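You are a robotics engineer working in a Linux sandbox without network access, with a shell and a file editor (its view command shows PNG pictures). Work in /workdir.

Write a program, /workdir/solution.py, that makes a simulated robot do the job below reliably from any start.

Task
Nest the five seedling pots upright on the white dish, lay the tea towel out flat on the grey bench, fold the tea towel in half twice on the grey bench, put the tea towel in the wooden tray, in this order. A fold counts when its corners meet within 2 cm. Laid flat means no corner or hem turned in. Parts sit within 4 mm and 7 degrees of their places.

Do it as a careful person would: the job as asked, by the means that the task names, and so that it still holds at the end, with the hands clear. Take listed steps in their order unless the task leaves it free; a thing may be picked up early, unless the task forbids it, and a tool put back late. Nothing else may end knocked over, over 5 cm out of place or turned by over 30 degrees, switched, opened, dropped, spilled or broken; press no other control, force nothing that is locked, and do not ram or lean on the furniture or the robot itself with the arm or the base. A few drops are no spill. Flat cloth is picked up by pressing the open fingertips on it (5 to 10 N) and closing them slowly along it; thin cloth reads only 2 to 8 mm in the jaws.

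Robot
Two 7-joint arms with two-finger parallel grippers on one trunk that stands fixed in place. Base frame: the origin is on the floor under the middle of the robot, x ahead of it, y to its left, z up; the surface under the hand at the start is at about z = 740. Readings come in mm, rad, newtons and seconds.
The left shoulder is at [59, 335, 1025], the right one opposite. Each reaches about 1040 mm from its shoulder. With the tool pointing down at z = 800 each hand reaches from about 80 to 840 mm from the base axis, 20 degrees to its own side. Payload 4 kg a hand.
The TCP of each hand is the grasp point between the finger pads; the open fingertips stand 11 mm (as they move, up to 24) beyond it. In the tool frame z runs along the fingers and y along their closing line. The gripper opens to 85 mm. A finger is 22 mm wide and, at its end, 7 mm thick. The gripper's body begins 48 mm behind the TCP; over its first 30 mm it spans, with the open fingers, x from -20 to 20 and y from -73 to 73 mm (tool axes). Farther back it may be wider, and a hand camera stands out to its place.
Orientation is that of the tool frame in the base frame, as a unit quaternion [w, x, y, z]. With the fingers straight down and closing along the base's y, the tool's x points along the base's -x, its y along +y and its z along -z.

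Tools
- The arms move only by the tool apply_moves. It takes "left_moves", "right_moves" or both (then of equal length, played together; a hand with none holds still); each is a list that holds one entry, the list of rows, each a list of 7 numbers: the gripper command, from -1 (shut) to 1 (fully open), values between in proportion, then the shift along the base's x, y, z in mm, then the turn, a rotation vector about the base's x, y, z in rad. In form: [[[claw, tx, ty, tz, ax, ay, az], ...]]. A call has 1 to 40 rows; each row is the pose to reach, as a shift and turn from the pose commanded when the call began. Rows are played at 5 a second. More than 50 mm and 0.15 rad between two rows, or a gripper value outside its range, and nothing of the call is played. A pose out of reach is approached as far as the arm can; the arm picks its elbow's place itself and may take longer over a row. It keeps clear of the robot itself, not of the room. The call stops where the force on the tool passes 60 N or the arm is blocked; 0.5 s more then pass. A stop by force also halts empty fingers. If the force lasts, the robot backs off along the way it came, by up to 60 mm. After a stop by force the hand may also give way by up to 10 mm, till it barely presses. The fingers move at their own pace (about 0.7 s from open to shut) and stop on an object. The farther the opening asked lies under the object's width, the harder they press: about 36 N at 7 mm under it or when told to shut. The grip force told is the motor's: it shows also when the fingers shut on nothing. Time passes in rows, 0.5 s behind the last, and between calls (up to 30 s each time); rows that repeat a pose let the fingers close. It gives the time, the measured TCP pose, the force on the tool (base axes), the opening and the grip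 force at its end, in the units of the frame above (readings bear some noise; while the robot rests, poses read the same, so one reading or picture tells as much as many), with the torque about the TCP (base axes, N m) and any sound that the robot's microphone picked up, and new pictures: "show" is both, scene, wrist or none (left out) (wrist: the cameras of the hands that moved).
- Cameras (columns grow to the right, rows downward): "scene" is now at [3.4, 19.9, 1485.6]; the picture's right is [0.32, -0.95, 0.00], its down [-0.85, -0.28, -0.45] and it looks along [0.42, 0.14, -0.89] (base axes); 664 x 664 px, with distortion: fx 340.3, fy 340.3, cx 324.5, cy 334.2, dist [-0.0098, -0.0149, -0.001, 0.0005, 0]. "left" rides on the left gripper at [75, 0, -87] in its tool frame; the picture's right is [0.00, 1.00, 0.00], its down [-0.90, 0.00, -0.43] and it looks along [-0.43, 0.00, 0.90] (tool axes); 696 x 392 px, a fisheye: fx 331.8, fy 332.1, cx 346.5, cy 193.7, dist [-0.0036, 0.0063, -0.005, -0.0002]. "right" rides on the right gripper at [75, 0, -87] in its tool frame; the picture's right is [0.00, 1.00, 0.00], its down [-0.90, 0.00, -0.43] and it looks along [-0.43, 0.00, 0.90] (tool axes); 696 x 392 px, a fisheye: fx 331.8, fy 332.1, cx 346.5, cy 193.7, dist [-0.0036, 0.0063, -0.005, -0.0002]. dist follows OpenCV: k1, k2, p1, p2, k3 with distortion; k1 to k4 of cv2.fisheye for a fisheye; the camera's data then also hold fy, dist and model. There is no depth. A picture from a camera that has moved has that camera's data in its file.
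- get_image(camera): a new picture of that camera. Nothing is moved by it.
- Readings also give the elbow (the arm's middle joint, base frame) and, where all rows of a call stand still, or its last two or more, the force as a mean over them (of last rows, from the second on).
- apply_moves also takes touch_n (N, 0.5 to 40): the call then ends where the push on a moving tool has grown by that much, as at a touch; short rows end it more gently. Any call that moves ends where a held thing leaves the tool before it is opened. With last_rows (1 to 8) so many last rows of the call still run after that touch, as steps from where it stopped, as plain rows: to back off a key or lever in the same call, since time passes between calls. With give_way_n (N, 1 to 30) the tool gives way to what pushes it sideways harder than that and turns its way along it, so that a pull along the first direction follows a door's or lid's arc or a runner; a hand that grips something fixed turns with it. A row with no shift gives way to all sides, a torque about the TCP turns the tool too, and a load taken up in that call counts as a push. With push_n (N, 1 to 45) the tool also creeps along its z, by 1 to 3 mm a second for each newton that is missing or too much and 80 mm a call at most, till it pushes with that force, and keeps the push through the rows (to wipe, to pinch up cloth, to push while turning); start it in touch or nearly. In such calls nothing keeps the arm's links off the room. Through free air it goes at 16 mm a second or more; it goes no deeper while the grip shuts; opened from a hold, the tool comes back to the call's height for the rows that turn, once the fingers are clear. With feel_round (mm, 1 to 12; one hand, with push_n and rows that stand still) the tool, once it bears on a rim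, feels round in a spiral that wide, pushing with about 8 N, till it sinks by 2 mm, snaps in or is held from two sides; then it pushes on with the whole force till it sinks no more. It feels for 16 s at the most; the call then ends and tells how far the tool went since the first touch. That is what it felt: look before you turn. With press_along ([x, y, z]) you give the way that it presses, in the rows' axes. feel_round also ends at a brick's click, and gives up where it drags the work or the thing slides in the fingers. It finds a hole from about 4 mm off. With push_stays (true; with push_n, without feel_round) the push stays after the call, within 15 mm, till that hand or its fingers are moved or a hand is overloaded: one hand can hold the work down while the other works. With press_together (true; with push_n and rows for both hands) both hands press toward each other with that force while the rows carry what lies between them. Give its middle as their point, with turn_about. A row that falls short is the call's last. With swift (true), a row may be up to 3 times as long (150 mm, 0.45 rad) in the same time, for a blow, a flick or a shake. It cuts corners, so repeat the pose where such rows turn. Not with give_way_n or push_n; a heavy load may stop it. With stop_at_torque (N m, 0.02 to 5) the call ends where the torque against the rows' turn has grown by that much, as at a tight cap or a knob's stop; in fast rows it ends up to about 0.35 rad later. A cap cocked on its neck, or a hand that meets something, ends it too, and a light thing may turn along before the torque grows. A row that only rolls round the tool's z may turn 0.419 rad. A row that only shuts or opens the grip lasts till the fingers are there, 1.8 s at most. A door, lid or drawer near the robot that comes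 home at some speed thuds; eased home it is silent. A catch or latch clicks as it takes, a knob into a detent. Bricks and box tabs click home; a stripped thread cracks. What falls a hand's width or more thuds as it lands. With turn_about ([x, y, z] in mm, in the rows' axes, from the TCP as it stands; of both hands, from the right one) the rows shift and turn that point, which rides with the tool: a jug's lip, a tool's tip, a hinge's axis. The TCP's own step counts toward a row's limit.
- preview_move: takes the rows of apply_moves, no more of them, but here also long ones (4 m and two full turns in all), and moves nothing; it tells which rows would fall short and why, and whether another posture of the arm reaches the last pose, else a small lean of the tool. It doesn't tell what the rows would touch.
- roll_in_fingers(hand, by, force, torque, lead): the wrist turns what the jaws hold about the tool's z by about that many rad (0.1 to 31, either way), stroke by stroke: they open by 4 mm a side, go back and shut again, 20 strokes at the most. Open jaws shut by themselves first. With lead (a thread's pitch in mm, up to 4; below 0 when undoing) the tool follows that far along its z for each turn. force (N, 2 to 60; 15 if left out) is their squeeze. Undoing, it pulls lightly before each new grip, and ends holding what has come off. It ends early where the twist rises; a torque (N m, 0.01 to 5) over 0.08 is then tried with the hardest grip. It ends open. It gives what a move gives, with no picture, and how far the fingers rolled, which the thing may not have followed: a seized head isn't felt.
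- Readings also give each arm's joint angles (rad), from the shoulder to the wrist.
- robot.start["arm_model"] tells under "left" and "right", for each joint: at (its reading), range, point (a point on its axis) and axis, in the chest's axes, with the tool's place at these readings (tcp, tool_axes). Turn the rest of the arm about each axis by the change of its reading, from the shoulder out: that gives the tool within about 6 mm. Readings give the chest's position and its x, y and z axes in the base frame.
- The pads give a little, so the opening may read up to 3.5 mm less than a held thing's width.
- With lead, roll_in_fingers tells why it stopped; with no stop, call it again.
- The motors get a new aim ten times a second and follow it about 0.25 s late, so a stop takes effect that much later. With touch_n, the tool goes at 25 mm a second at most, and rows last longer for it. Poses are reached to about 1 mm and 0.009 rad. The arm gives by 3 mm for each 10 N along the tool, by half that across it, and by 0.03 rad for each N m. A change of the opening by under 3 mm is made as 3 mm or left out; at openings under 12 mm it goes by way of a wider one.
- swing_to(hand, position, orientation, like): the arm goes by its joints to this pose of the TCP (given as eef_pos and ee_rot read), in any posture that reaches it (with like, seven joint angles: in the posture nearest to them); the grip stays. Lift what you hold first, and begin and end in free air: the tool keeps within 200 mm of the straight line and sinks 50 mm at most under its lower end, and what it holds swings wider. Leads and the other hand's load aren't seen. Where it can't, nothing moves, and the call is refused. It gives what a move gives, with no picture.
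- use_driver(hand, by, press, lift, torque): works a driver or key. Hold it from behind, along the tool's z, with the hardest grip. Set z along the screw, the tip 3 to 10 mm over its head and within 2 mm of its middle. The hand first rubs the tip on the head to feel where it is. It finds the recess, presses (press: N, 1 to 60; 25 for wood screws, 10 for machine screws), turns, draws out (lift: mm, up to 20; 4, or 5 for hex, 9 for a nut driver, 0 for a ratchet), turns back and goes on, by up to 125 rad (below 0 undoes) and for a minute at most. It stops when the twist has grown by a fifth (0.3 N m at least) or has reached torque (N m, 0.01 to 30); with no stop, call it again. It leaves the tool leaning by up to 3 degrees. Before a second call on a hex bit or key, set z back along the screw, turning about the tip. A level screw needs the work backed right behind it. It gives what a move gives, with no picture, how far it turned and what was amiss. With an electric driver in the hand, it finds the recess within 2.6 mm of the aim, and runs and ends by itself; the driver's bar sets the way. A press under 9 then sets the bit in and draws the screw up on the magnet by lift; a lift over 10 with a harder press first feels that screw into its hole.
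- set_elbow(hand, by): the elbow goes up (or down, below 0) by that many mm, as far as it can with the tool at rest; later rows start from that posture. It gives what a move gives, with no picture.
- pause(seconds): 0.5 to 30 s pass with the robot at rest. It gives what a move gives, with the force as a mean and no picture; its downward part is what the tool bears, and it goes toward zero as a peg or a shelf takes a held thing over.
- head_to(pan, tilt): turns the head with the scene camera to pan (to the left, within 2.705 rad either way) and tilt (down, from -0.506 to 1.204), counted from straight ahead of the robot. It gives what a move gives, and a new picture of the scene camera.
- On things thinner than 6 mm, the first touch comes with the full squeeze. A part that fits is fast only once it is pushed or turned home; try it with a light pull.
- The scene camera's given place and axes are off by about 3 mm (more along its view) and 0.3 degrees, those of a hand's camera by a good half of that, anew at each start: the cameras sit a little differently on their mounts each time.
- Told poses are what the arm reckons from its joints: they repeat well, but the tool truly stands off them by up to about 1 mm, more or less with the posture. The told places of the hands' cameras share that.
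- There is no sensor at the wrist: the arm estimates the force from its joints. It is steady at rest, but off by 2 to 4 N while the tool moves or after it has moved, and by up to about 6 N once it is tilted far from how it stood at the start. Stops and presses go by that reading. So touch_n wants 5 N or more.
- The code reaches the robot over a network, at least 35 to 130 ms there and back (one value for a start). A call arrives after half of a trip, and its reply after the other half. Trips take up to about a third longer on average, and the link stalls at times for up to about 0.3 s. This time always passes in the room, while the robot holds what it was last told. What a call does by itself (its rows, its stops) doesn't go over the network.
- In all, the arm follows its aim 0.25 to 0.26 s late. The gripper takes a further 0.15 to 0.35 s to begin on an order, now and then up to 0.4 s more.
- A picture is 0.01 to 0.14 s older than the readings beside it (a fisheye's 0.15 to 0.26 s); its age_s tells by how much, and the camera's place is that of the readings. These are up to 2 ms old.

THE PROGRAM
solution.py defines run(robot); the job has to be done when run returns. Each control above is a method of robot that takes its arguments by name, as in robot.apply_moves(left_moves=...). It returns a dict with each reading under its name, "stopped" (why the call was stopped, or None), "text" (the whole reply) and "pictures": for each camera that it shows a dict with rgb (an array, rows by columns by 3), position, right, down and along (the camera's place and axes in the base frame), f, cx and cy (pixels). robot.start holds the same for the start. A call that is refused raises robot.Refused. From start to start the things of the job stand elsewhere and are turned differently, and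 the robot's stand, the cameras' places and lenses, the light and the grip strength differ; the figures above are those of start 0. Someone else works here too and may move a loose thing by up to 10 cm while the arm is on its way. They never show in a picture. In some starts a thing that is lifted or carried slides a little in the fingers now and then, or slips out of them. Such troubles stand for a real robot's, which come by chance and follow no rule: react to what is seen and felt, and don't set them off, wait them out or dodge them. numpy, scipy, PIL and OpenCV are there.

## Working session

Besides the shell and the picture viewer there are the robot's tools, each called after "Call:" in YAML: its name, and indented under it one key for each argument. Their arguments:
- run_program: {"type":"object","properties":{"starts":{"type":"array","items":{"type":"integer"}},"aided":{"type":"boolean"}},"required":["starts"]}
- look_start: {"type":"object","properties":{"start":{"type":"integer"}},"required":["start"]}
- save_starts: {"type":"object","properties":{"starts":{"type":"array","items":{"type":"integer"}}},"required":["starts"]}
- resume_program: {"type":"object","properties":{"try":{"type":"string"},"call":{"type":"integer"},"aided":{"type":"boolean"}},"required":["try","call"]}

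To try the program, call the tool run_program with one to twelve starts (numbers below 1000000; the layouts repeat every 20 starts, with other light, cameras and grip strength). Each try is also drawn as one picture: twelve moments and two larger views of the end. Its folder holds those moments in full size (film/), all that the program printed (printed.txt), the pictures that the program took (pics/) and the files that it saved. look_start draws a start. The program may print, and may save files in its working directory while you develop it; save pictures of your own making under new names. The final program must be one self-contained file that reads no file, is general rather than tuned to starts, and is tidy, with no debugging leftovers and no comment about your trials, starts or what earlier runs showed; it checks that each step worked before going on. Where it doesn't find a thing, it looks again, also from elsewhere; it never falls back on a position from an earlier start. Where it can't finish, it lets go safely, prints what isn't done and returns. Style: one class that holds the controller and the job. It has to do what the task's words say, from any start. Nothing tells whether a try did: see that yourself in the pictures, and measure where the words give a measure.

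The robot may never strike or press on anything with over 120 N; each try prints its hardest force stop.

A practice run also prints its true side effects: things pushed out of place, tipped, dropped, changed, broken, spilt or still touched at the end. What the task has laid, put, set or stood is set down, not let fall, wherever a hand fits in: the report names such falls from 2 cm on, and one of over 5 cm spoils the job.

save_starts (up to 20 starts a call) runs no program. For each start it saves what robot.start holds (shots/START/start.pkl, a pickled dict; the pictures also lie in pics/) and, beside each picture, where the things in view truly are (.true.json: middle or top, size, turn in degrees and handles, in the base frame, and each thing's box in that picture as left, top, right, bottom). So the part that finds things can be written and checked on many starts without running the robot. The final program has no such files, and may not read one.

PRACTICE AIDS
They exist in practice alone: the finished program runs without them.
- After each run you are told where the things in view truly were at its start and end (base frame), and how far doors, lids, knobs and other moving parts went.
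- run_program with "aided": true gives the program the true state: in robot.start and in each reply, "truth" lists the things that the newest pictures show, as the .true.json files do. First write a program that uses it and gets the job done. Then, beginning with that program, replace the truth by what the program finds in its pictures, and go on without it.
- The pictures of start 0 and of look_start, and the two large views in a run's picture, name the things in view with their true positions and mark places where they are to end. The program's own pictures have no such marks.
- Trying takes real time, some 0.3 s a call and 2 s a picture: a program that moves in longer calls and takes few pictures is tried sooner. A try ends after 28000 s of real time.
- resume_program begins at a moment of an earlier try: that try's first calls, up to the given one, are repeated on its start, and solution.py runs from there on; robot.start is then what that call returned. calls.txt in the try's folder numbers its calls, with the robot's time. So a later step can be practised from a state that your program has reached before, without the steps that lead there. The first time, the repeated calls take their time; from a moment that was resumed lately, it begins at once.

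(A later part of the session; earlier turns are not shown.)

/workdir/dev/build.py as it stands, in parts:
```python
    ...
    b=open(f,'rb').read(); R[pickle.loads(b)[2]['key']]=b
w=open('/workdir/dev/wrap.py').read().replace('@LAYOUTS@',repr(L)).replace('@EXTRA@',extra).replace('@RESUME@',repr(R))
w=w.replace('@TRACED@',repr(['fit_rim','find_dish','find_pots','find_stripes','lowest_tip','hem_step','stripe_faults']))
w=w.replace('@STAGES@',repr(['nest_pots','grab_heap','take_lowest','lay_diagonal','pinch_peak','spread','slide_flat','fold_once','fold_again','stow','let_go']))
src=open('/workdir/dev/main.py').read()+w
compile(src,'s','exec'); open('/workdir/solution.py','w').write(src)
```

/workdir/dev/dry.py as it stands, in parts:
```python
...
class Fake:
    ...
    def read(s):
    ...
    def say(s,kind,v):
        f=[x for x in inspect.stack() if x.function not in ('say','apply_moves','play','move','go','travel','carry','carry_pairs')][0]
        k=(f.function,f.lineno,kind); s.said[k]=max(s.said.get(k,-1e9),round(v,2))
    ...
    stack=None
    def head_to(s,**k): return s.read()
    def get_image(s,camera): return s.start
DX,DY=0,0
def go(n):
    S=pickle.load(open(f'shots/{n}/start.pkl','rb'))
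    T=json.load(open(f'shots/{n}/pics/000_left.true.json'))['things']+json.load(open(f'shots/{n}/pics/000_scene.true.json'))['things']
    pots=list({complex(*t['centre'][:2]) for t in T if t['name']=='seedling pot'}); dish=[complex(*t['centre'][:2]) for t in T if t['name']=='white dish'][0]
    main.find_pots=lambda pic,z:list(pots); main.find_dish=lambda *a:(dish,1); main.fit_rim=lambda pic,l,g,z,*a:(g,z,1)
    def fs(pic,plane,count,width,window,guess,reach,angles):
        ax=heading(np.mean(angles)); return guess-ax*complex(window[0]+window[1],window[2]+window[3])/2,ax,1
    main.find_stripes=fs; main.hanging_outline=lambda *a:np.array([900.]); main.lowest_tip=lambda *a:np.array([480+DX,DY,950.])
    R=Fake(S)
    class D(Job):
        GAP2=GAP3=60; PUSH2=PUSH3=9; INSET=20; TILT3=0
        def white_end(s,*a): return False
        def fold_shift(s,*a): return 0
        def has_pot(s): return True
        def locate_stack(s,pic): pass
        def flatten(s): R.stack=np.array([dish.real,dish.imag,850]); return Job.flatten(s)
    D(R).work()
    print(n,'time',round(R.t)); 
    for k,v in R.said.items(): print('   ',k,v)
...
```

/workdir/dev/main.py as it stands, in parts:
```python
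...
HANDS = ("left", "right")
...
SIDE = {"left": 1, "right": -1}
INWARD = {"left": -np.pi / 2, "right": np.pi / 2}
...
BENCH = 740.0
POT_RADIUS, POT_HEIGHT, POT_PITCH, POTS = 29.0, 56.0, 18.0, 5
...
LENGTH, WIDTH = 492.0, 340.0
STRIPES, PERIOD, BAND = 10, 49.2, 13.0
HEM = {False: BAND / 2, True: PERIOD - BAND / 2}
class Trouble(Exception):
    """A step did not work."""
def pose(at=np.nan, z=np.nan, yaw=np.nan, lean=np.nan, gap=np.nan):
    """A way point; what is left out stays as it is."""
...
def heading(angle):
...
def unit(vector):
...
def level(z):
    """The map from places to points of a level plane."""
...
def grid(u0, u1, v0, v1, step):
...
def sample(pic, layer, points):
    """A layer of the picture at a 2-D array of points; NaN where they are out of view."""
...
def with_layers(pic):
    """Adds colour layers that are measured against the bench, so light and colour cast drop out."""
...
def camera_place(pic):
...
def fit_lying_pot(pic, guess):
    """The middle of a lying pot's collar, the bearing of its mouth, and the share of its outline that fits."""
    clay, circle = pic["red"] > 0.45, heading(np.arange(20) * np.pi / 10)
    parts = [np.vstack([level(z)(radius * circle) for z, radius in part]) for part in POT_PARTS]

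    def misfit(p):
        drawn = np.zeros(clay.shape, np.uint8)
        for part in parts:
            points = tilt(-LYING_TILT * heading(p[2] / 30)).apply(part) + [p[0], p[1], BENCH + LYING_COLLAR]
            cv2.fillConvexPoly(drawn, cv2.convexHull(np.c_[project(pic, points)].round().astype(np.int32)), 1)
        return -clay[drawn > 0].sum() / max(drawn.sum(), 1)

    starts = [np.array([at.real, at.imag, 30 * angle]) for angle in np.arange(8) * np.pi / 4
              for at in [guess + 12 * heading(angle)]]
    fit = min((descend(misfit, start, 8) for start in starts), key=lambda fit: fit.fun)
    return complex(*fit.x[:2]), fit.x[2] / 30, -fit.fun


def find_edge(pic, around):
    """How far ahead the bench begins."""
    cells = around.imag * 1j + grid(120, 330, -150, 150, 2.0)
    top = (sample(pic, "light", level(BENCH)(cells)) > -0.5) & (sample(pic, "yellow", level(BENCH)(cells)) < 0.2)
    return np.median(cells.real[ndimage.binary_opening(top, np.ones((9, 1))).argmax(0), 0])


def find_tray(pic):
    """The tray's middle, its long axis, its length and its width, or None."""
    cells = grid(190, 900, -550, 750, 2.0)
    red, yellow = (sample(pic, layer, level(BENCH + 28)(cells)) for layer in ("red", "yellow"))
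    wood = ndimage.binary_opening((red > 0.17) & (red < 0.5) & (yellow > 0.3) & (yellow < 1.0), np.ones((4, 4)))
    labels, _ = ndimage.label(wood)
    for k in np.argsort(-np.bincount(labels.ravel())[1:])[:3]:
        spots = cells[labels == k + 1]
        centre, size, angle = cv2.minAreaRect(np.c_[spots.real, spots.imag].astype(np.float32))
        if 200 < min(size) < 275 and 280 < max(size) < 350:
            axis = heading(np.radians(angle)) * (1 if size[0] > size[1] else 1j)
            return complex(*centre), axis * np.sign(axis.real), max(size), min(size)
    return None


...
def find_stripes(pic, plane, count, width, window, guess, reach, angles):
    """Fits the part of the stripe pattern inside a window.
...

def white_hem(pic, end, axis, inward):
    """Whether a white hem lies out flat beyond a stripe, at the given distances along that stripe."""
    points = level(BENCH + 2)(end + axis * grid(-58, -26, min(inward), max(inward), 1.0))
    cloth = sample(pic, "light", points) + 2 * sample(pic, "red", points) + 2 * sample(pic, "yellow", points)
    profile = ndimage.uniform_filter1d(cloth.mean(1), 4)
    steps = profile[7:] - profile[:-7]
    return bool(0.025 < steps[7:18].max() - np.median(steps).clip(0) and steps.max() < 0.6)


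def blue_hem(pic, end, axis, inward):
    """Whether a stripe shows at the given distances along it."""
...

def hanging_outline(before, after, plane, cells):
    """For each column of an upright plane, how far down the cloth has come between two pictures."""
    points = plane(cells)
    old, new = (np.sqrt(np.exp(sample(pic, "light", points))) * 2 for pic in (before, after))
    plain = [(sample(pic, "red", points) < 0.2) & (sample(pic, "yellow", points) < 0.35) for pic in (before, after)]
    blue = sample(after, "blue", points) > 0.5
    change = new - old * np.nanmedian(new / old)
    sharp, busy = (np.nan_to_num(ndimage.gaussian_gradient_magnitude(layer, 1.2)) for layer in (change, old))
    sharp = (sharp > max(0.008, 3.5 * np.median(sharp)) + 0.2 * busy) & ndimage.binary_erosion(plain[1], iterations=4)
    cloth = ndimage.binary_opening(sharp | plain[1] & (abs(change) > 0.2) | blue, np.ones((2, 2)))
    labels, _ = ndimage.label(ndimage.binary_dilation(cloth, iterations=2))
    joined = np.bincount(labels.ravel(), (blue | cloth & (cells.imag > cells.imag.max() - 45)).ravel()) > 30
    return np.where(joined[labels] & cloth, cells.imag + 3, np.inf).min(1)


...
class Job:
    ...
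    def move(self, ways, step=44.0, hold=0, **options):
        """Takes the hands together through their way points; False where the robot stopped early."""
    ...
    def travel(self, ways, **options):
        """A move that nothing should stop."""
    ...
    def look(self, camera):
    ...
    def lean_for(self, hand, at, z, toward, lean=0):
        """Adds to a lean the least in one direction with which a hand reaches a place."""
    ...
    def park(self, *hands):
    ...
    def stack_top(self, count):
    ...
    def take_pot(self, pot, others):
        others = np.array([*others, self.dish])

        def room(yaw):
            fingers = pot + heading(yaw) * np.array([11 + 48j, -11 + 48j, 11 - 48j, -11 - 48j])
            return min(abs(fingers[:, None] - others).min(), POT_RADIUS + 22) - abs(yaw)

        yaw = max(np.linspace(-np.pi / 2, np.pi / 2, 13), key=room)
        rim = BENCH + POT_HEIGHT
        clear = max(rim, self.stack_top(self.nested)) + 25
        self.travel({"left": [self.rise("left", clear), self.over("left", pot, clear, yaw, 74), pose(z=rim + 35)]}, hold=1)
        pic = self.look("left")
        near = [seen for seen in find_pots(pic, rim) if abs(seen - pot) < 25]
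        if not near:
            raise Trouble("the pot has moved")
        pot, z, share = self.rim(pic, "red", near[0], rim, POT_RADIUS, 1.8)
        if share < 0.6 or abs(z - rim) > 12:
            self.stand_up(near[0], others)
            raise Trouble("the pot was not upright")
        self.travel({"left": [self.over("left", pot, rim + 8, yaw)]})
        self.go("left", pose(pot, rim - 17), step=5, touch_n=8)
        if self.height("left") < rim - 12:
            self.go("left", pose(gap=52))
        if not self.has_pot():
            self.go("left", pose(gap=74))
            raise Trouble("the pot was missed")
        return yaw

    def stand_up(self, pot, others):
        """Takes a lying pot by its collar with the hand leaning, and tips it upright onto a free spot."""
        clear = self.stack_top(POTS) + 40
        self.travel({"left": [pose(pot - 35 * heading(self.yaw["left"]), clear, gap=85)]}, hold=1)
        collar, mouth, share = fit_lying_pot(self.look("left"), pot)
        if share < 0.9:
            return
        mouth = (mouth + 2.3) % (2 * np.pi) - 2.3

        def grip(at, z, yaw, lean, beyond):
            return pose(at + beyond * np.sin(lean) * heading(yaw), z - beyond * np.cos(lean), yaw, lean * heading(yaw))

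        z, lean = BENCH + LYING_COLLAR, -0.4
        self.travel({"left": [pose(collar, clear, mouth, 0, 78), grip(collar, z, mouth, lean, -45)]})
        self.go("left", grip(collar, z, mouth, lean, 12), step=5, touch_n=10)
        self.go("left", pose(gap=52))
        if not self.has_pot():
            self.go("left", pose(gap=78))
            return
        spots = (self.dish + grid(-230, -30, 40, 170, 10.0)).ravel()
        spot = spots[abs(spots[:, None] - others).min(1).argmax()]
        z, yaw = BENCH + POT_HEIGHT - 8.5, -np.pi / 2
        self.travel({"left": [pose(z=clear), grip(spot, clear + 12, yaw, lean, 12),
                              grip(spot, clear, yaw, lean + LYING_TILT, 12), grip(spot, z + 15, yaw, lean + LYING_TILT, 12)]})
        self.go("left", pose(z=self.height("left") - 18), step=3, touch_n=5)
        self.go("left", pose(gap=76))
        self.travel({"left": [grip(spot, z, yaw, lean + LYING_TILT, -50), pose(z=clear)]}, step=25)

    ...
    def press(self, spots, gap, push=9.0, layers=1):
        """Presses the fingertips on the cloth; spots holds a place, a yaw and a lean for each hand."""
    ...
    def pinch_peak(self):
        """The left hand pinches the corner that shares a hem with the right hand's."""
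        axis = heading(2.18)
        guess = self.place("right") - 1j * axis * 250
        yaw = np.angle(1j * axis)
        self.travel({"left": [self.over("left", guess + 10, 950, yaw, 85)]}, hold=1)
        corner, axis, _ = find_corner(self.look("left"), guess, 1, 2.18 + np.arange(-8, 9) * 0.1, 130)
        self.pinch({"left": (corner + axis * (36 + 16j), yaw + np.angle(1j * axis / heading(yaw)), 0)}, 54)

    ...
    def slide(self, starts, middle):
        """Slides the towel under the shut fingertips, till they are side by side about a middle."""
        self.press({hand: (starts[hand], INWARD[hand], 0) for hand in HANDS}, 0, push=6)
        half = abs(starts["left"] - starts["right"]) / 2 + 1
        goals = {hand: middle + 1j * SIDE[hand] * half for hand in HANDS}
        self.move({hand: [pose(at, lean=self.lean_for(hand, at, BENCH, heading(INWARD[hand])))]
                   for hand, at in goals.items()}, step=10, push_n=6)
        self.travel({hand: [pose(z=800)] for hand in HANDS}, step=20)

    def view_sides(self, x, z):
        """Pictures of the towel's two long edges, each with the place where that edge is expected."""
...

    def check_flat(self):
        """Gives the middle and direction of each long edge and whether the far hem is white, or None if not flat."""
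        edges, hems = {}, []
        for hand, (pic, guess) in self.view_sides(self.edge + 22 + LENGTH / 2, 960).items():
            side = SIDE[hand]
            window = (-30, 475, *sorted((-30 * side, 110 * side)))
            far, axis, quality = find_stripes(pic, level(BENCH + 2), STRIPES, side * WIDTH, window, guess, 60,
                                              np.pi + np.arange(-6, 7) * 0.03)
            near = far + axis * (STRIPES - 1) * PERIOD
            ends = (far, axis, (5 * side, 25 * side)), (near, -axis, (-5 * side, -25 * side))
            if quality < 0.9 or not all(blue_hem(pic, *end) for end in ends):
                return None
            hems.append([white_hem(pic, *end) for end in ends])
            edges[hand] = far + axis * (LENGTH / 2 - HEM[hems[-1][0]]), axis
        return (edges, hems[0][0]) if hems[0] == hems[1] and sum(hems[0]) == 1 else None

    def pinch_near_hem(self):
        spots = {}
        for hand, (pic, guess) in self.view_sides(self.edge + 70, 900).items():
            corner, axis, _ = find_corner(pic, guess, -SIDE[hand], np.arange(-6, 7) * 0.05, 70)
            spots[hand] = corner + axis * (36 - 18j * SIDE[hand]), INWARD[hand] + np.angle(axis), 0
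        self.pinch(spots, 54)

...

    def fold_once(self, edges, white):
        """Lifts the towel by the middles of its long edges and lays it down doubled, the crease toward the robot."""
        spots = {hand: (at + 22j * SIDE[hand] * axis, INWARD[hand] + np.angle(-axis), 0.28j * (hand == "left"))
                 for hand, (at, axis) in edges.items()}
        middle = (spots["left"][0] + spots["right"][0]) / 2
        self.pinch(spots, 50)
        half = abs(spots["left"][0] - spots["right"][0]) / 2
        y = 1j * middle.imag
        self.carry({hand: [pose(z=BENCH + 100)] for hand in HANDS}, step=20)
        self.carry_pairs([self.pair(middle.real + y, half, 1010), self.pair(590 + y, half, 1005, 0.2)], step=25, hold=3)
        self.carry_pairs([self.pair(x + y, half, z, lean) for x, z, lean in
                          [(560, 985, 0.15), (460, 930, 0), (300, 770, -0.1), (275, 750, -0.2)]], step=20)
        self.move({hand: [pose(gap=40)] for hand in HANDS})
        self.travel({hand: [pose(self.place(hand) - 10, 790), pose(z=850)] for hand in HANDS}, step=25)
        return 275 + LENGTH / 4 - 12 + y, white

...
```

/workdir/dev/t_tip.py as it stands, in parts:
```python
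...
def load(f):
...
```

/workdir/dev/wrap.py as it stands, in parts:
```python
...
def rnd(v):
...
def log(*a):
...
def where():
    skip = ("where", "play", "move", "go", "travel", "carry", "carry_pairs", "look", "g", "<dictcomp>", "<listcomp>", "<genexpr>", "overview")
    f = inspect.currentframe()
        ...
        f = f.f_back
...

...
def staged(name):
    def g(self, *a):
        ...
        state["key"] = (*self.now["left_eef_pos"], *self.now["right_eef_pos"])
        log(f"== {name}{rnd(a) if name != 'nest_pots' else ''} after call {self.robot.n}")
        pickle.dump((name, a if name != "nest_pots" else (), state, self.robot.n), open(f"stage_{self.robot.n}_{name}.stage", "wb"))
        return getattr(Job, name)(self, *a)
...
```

View /workdir/viz/a.png

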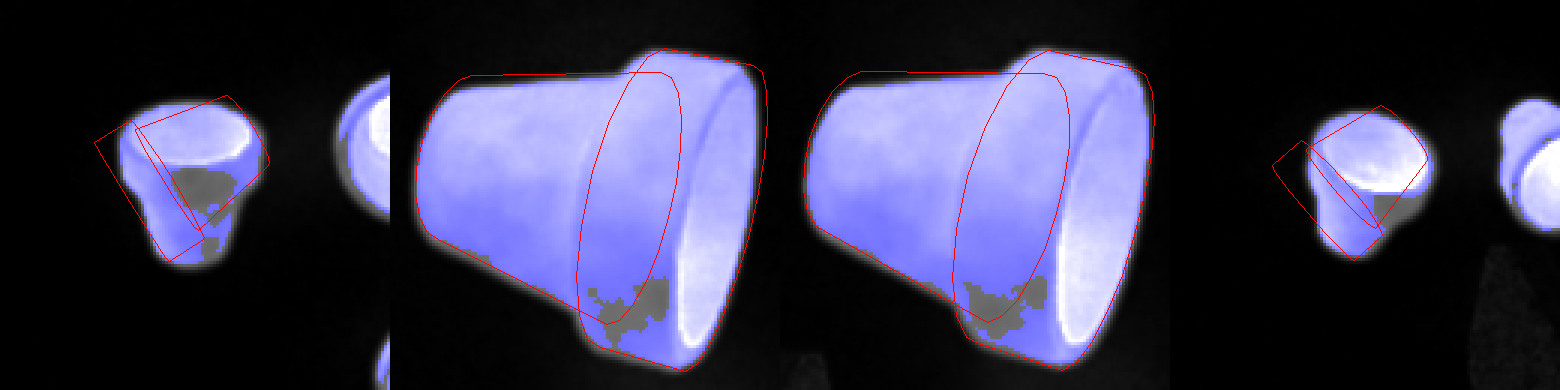

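```bash
cd /workdir && python - <<'E'
s=open('dev/main.py').read()
s=s.replace('clay, circle = pic["red"] > 0.45,','clay, circle = pic["red"] > 0.25,')
i=s.index('    cells = around.imag * 1j'); j=s.index('def find_tray')
s=s[:i]+'''    cells = around.imag * 1j + grid(130, 260, -150, 150, 1.0)
    light = np.nan_to_num(sample(pic, "light", level(BENCH)(cells)))
    return np.median(cells.real[ndimage.gaussian_filter1d(light, 2, axis=0, order=1).argmax(0), 0])


'''+s[j:]
open('dev/main.py','w').write(s)
E
cat > /tmp/t.py <<'E'
import sys; sys.path.insert(0,'dev')
import main,pickle,glob,numpy as np
from main import *
for f in sorted(glob.glob('runs/013_start13/s0*_left.pkl'))[9:24]:
    d=pickle.load(open(f,'rb')); p=with_layers(d['pic'])
    c,m,s=fit_lying_pot(p,373+540j); print(f[-26:],round(np.degrees(m)),round(s,3),np.round(c-18.5*heading(m),1))
print([find_edge(p,camera_place(p)) for f in sorted(glob.glob('runs/01[123]_start*/s002*.pkl')) for p in [with_layers(pickle.load(open(f,'rb'))['pic'])]])
fs=sorted(glob.glob('runs/013_start*/s*_let_919_left.pkl')+glob.glob('runs/013_start*/s*_let_920_right.pkl')+glob.glob('runs/012_start16/s*fold_once*t.pkl'))
for f in fs:
    d=pickle.load(open(f,'rb')); pic=with_layers(d['pic']); c=np.array([t for t in d['truth'] if t['name']=='tea towel'][0]['own_corners']); z=c[:,2]; c=c[:,0]+1j*c[:,1]
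    side=1 if 'left' in f else -1
    window = (-30, 475, *sorted((-30 * side, 110 * side)))
    far, axis, quality = find_stripes(pic, level(BENCH + 2), STRIPES, side * WIDTH, window, c.mean()+135j*side, 60, np.pi + np.arange(-6, 7) * 0.03)
    near = far + axis * (STRIPES - 1) * PERIOD
    ends = (far, axis, (5 * side, 25 * side)), (near, -axis, (-5 * side, -25 * side))
    o=''
    for e in ends:
        k=abs(c-e[0]).argmin(); o+=f" | {'W' if k in (1,2) else 'B'} {np.round((c[k]-e[0])/e[1])} z{z[k]:.0f} white {int(white_hem(pic,*e))} blue {int(blue_hem(pic,*e))}"
    print(f[9:21],side,round(quality,2),o)
E
python /tmp/t.py
```

```text
011_nest_pots_442_left.pkl 268 0.95 (374.9+541.6j)
s012_take_pot_461_left.pkl 264 0.981 (374.5+544.7j)
013_nest_pots_442_left.pkl 389 0.941 (371.9+530.7j)
s014_take_pot_461_left.pkl 265 0.984 (374.8+545.4j)
015_nest_pots_442_left.pkl 267 0.945 (375.3+542.4j)
s016_take_pot_461_left.pkl 264 0.982 (374.6+545.5j)
017_nest_pots_442_left.pkl 267 0.95 (375.6+539.4j)
s018_take_pot_461_left.pkl 263 0.982 (374.7+545.5j)
019_nest_pots_442_left.pkl 265 0.952 (376.2+541j)
s020_take_pot_461_left.pkl 265 0.986 (374.7+545.3j)
021_nest_pots_442_left.pkl 266 0.963 (376.1+542.2j)
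s022_take_pot_461_left.pkl 265 0.985 (374.7+545j)
023_nest_pots_442_left.pkl 265 0.953 (374.6+541.9j)
s024_take_pot_461_left.pkl 264 0.985 (374.4+544.9j)
025_nest_pots_442_left.pkl 264 0.955 (375.3+541.7j)
[np.float64(181.0), np.float64(180.0), np.float64(175.0), np.float64(179.0), np.float64(178.0), np.float64(182.0), np.float64(182.0), np.float64(183.0), np.float64(181.0), np.float64(180.0), np.float64(180.0), np.float64(182.0), np.float64(182.0), np.float64(181.0), np.float64(183.0), np.float64(177.0), np.float64(180.0), np.float64(180.0)]
start16/s041 1 0.81  | B (90-3j) z743 white 0 blue 0 | W (-38-2j) z743 white 0 blue 1
start16/s042 -1 0.75  | B (91+1j) z743 white 1 blue 0 | W (-17+22j) z766 white 0 blue 1
start11/s044 1 0.91  | B (-48+2j) z741 white 0 blue 1 | W (6+4j) z741 white 0 blue 0
start11/s045 -1 0.99  | B (-3-0j) z747 white 1 blue 1 | W (-42+5j) z741 white 1 blue 1
start11/s048 1 0.99  | B (-7-1j) z741 white 0 blue 1 | W (-14-2j) z741 white 0 blue 1
start11/s049 -1 0.96  | B (-8-2j) z743 white 0 blue 1 | W (1+4j) z741 white 0 blue 0
start11/s052 1 0.84  | W (8-1j) z741 white 0 blue 0 | B (17+4j) z750 white 0 blue 0
start11/s053 -1 0.87  | W (5-2j) z744 white 1 blue 0 | B (10+5j) z748 white 0 blue 1
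start14/s044 1 0.88  | W (-42-0j) z741 white 1 blue 1 | B (69-8j) z744 white 0 blue 0
start14/s045 -1 0.86  | W (-43-7j) z744 white 1 blue 1 | B (70-5j) z745 white 0 blue 0
start14/s048 1 0.94  | W (-38+3j) z741 white 0 blue 0 | B (-8-5j) z741 white 0 blue 1
start14/s049 -1 0.82  | W (19-4j) z741 white 0 blue 0 | B (-59+1j) z745 white 0 blue 1
start6/s060_ 1 0.88  | W (-45-2j) z741 white 1 blue 1 | B (60-9j) z743 white 1 blue 0
start6/s061_ -1 0.87  | W (7-9j) z745 white 0 blue 0 | B (-3-10j) z773 white 0 blue 1
start6/s064_ 1 0.94  | W (5-6j) z741 white 0 blue 1 | B (-3-8j) z752 white 0 blue 1
start6/s065_ -1 0.89  | W (-65-9j) z741 white 0 blue 1 | B (41+0j) z747 white 0 blue 0
start6/s068_ 1 0.89  | W (7+0j) z741 white 0 blue 0 | B (-42-10j) z746 white 0 blue 1
start6/s069_ -1 0.87  | W (3-2j) z742 white 1 blue 0 | B (-16+0j) z742 white 0 blue 1
start6/s072_ 1 0.82  | B (12+19j) z741 white 0 blue 0 | W (59+0j) z743 white 0 blue 0
start6/s073_ -1 0.91  | B (-11+2j) z741 white 0 blue 1 | W (43+6j) z746 white 0 blue 0
```

```bash
cd /workdir && cat > /tmp/edit2.py <<'E'
s=open('dev/main.py').read()
def rep(a,b,n=1):
    global s
    assert s.count(a)>=1,a
    s=s.replace(a,b) if n==0 else s.replace(a,b,n)
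def cut(a,b,new):
    global s
    i=s.index(a); j=s.index(b,i); s=s[:i]+new+s[j:]
cut('def white_hem(','def hanging_outline(','''def hem_step(pic, end, axis, span):
    """How clearly a white hem's edge shows beyond the last stripe, over a span along that stripe."""
    points = level(BENCH + 2)(end + axis * grid(-58, -26, *sorted(span), 1.0))
    cloth = sample(pic, "light", points) + 2 * sample(pic, "red", points) + 2 * sample(pic, "yellow", points)
    profile = ndimage.uniform_filter1d(cloth.mean(1), 4)
    steps = profile[7:] - profile[:-7]
    return steps[7:18].max() - max(np.median(steps), 0) if abs(steps).max() < 0.6 else 0.0


def find_corner(pic, guess, side, bearings, reach):
    """A corner of the towel: its place, its long edge's direction, whether its hem is white and its tip lies out."""
    window = (-51, 60, *sorted((-30 * side, 70 * side)))
    end, axis, quality = find_stripes(pic, level(BENCH + 2), 2, side * WIDTH, window, guess, reach, bearings)
    if quality < 0.6:
        raise Trouble("a corner of the towel does not show")
    white = bool(hem_step(pic, end, axis, (8 * side, 66 * side)) > 0.025)
    tip = level(BENCH + 2)(end + axis * grid(-3, 3, *sorted((4 * side, 14 * side)), 1.0))
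    out = hem_step(pic, end, axis, (4 * side, 18 * side)) > 0.015 if white else sample(pic, "blue", tip).mean() > 0.5
    return end - axis * HEM[white], axis, white, bool(out)


''')
rep('corner, axis, _ = find_corner','corner, axis, *_ = find_corner',0)
cut('    def check_flat(self):','    def pinch_near_hem','''    def check_flat(self):
        """Gives the far and near corner of each long edge and whether the far hem is white, or None if not flat."""
        corners, hems, tips = {}, [], []
        for hand, (pic, middle) in self.view_sides(self.edge + 22 + LENGTH / 2, 960).items():
            far, near = (find_corner(pic, middle + way * 220, way * SIDE[hand], np.angle(-way) + np.arange(-5, 6) * 0.05, 75)
                         for way in (1, -1))
            corners[hand] = np.array([far[0], near[0]])
            hems.append((far[2], near[2]))
            tips += [far[3], near[3]]
        lengths = np.array([abs(far - near) for far, near in corners.values()])
        widths = abs(corners["left"] - corners["right"])
        whole = abs(lengths - LENGTH).max() < 12 and abs(widths - WIDTH).max() < 14
        return (corners, hems[0][0]) if whole and all(tips) and hems[0] == hems[1] and sum(hems[0]) == 1 else None

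''')
cut('    def fold_once(self, edges','        middle = (spots','''    def fold_once(self, corners, white):
        """Lifts the towel by the middles of its long edges and lays it down doubled, the crease toward the robot."""
        spots = {}
        for hand, (far, near) in corners.items():
            axis = unit(far - near)
            spots[hand] = (far + near) / 2 - 22j * SIDE[hand] * axis, INWARD[hand] + np.angle(axis), 0.28j * (hand == "left")
''')
rep('self.stand_up(near[0], others)','self.stand_up(pic, near[0], others)')
cut('    def stand_up(self, pot, others):','        mouth = (mouth','''    def stand_up(self, pic, pot, others):
        """Takes a lying pot by its collar with the hand leaning, and tips it upright onto a free spot."""
        collar, mouth, share = fit_lying_pot(pic, pot)
        if share < 0.94:
            return
        clear = self.stack_top(POTS) + 40
''')
rep('self.travel({"left": [pose(collar, clear, mouth, 0, 78)','self.travel({"left": [pose(z=clear), pose(collar, clear, mouth, 0, 78)')
open('dev/main.py','w').write(s)
E
python /tmp/edit2.py && cat > dev/x3.py <<'E'
    VAR = [(60, 9, 0, 60, 9, 0.12), (75, 9, 40, 65, 9, 0), (60, 6, 0, 60, 9, 0), (50, 9, 10, 70, 9, 0.1),
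           (60, 14, 35, 55, 6, 0), (75, 6, 45, 75, 14, 0)]
    GAP2, PUSH2, INSET, GAP3, PUSH3, TILT3 = (property(lambda s, k=k: s.VAR[s.layout % 6][k]) for k in range(6))
    flats = restarts = 0

    def pinch(self, spots, *a, **k):
        Job.pinch(self, spots, *a, **k)
        self.look("right" if "right" in spots else "left")

    def carry_pairs(self, pairs, **k):
        Job.carry_pairs(self, pairs, **k)
        if k.get("hold"):
            self.look("scene")

    def check_flat(self):
        self.flats += 1
        try:
            out = Job.check_flat(self)
        except Trouble:
            out = None
        c = self.own[:, 0] + 1j * self.own[:, 1]
        sides = abs(c - np.roll(c, -1))
        good = abs(sides - [LENGTH, WIDTH, LENGTH, WIDTH]).max() < 12
        log("FLAT seen", bool(out), "true", good, rnd(sides))
        if good and not out:
            left, right = (np.array(sorted(c[k], key=lambda p: -p.real)) for k in np.argsort(-c.imag).reshape(2, 2))
            return {"left": left, "right": right}, bool(c[1].real > c[0].real)
        if not good and self.flats >= 2:
            raise RuntimeError("enough")
        return out

    def let_go(self):
        log("== let_go", traceback.format_exc().splitlines()[-1])
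        self.restarts += 1
        Job.let_go(self)
        if self.restarts >= 2:
            raise RuntimeError("enough")

    def resumed(self, name, args):
        order = ["fold_once", "fold_again", "stow"]
        for step in order[order.index(name):]:
            args = getattr(self, step)(*args)
        self.park(*HANDS)
        self.look("scene")
E
sed -i "s/\['fit_rim','find_dish','find_pots','find_stripes','lowest_tip','hem_step','stripe_faults'\]/['fit_lying_pot','find_stripes','find_corner','lowest_tip','hem_step','find_edge','find_tray']/; s/'spread','slide_flat',/'spread','smooth','check_flat','pinch_near_hem',/" dev/build.py
python - <<'E'
s=open('/workdir/dev/wrap.py').read()
s=s.replace('"overview")','"overview", "pinch", "<lambda>")').replace("""{rnd(a) if name != 'nest_pots' else ''}""","{rnd(a)}").replace('a if name != "nest_pots" else ()','a')
open('/workdir/dev/wrap.py','w').write(s)
s=open('/workdir/dev/dry.py').read()
s=s.replace("    def head_to(s,**k): return s.read()","    def head_to(s,**k): return s.read()\n    def pause(s,**k): return s.read()")
s=s.replace("    R=Fake(S)","""    def fc(pic,guess,side,bearings,reach):
        ax=heading(np.mean(bearings)); return guess-ax*(26+35j*side),ax,bool(ax.real>0),True
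    main.find_corner=fc; main.find_edge=lambda *a:181.
    tr=[t for t in T if t['name']=='wooden tray'][0]; ax=heading(np.radians(tr['yaw'])); ax=ax if abs(ax.real)>.7 else 1j*ax
    main.find_tray=lambda p:(complex(*tr['centre'][:2]),ax*np.sign(ax.real),315,235)
    R=Fake(S)""")
s=s.replace("        def white_end(s,*a): return False\n        def fold_shift(s,*a): return 0\n","""        def let_go(s):
            import traceback; traceback.print_exc(); raise SystemExit
        def check_flat(s):
            o=Job.check_flat(s); s.k=getattr(s,'k',0)+1
            return o if s.k>1 else None
        def take_lowest(s,h): Job.take_lowest(s,h); return 570
""")
open('/workdir/dev/dry.py','w').write(s)
E
python dev/dry.py 0 1 8 14 2>&1 | tail -50
```

```text
    ('lay_diagonal', 690, 'trunk') 43.18
    ('lay_diagonal', 692, 'trunk') 43.18
    ('lay_diagonal', 693, 'trunk') 43.18
    ('lay_diagonal', 694, 'trunk') 43.18
    ('pinch_peak', 701, 'trunk') 43.18
    ('press', 590, 'trunk') 87.23
    ('bear_down', 596, 'trunk') 82.82
    ('pinch', 602, 'trunk') 82.81
    ('hang', 713, 'trunk') 84.45
    ('hang', 714, 'trunk') 70.23
    ('hang', 714, 'clash') -23.78
    ('hang', 716, 'trunk') -13.73
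    ('spread', 724, 'trunk') 94.49
    ('spread', 725, 'trunk') 56.42
    ('spread', 726, 'trunk') 63.01
    ('press', 590, 'clash') 5.98
    ('bear_down', 596, 'clash') 6.21
    ('slide', 733, 'clash') -1.86
    ('slide', 733, 'trunk') 85.5
    ('slide', 733, 'left short') 6.61
    ('slide', 735, 'trunk') 42.64
    ('view_sides', 740, 'trunk') 83.09
    ('slide', 735, 'clash') -36.55
    ('view_sides', 740, 'clash') -36.57
    ('press', 590, 'left short') 18.16
    ('fold_once', 809, 'trunk') 56.63
    ('fold_once', 811, 'trunk') 56.59
    ('fold_once', 812, 'trunk') 67.74
    ('park', 420, 'trunk') 84.89
    ('pinch_line', 822, 'trunk') 90.66
    ('pinch_line', 822, 'clash') -23.4
    ('fold_again', 842, 'trunk') 84.13
    ('fold_again', 843, 'clash') -26.69
    ('fold_again', 843, 'trunk') 89.67
    ('fold_again', 844, 'trunk') 93.63
    ('fold_again', 846, 'trunk') 80.0
    ('fold_again', 847, 'trunk') 84.21
    ('fold_again', 847, 'clash') -31.36
    ('park', 420, 'clash') 4.09
    ('stow', 858, 'trunk') 92.86
    ('stow', 858, 'clash') -38.31
    ('stow', 861, 'clash') 16.99
    ('stow', 861, 'trunk') 74.39
    ('stow', 862, 'clash') 14.75
    ('stow', 862, 'trunk') 5.19
    ('stow', 864, 'clash') -17.29
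    ('stow', 864, 'trunk') 5.23
    ('stow', 865, 'clash') 4.22
    ('stow', 865, 'trunk') 2.8
    ('view_fold', 829, 'trunk') -2.39
```

```bash
cd /workdir && python - <<'E'
s=open('dev/main.py').read()
s=s.replace('self.press({hand: (starts[hand], INWARD[hand], 0) for hand in HANDS}, 0, push=6)','self.press({hand: (starts[hand], 0, 0) for hand in HANDS}, 0, push=6)')
s=s.replace('''        self.move({hand: [pose(at, lean=self.lean_for(hand, at, BENCH, heading(INWARD[hand])))]
                   for hand, at in goals.items()}, step=10, push_n=6)''','''        self.move({hand: [pose(at, lean=self.lean_for(hand, at, BENCH, 1))] for hand, at in goals.items()}, step=10, push_n=6)''')
open('dev/main.py','w').write(s)
E
python dev/dry.py 0 1 8 14 2>&1 | grep -v trunk | grep -v "clash') -[123]" | tail -70
```

```text
0 time 346
    ('park', 420, 'clash') 12.44
    ('stow', 860, 'clash') 16.06
    ('stow', 861, 'clash') 16.26
1 time 347
    ('park', 420, 'clash') -4.34
8 time 349
    ('pinch_line', 821, 'clash') 20.69
    ('press', 590, 'clash') 9.76
    ('fold_again', 841, 'clash') 0.28
    ('fold_again', 842, 'clash') 14.98
    ('fold_again', 843, 'clash') -8.76
    ('fold_again', 846, 'clash') 8.47
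    ('park', 420, 'clash') 50.29
    ('stow', 857, 'clash') -5.7
14 time 348
    ('press', 590, 'left short') 18.16
    ('park', 420, 'clash') 4.09
    ('stow', 860, 'clash') 16.99
    ('stow', 861, 'clash') 14.75
    ('stow', 864, 'clash') 4.22
```

```bash
cd /workdir && sed -i "s/'carry','carry_pairs')\]\[0\]/'carry','carry_pairs','press','pinch','bear_down','slide')][0]/" dev/dry.py && python dev/dry.py 14 2>&1 | grep  short; python dev/build.py x3.py
```

```text
    ('pinch_near_hem', 771, 'left short') 18.16
```

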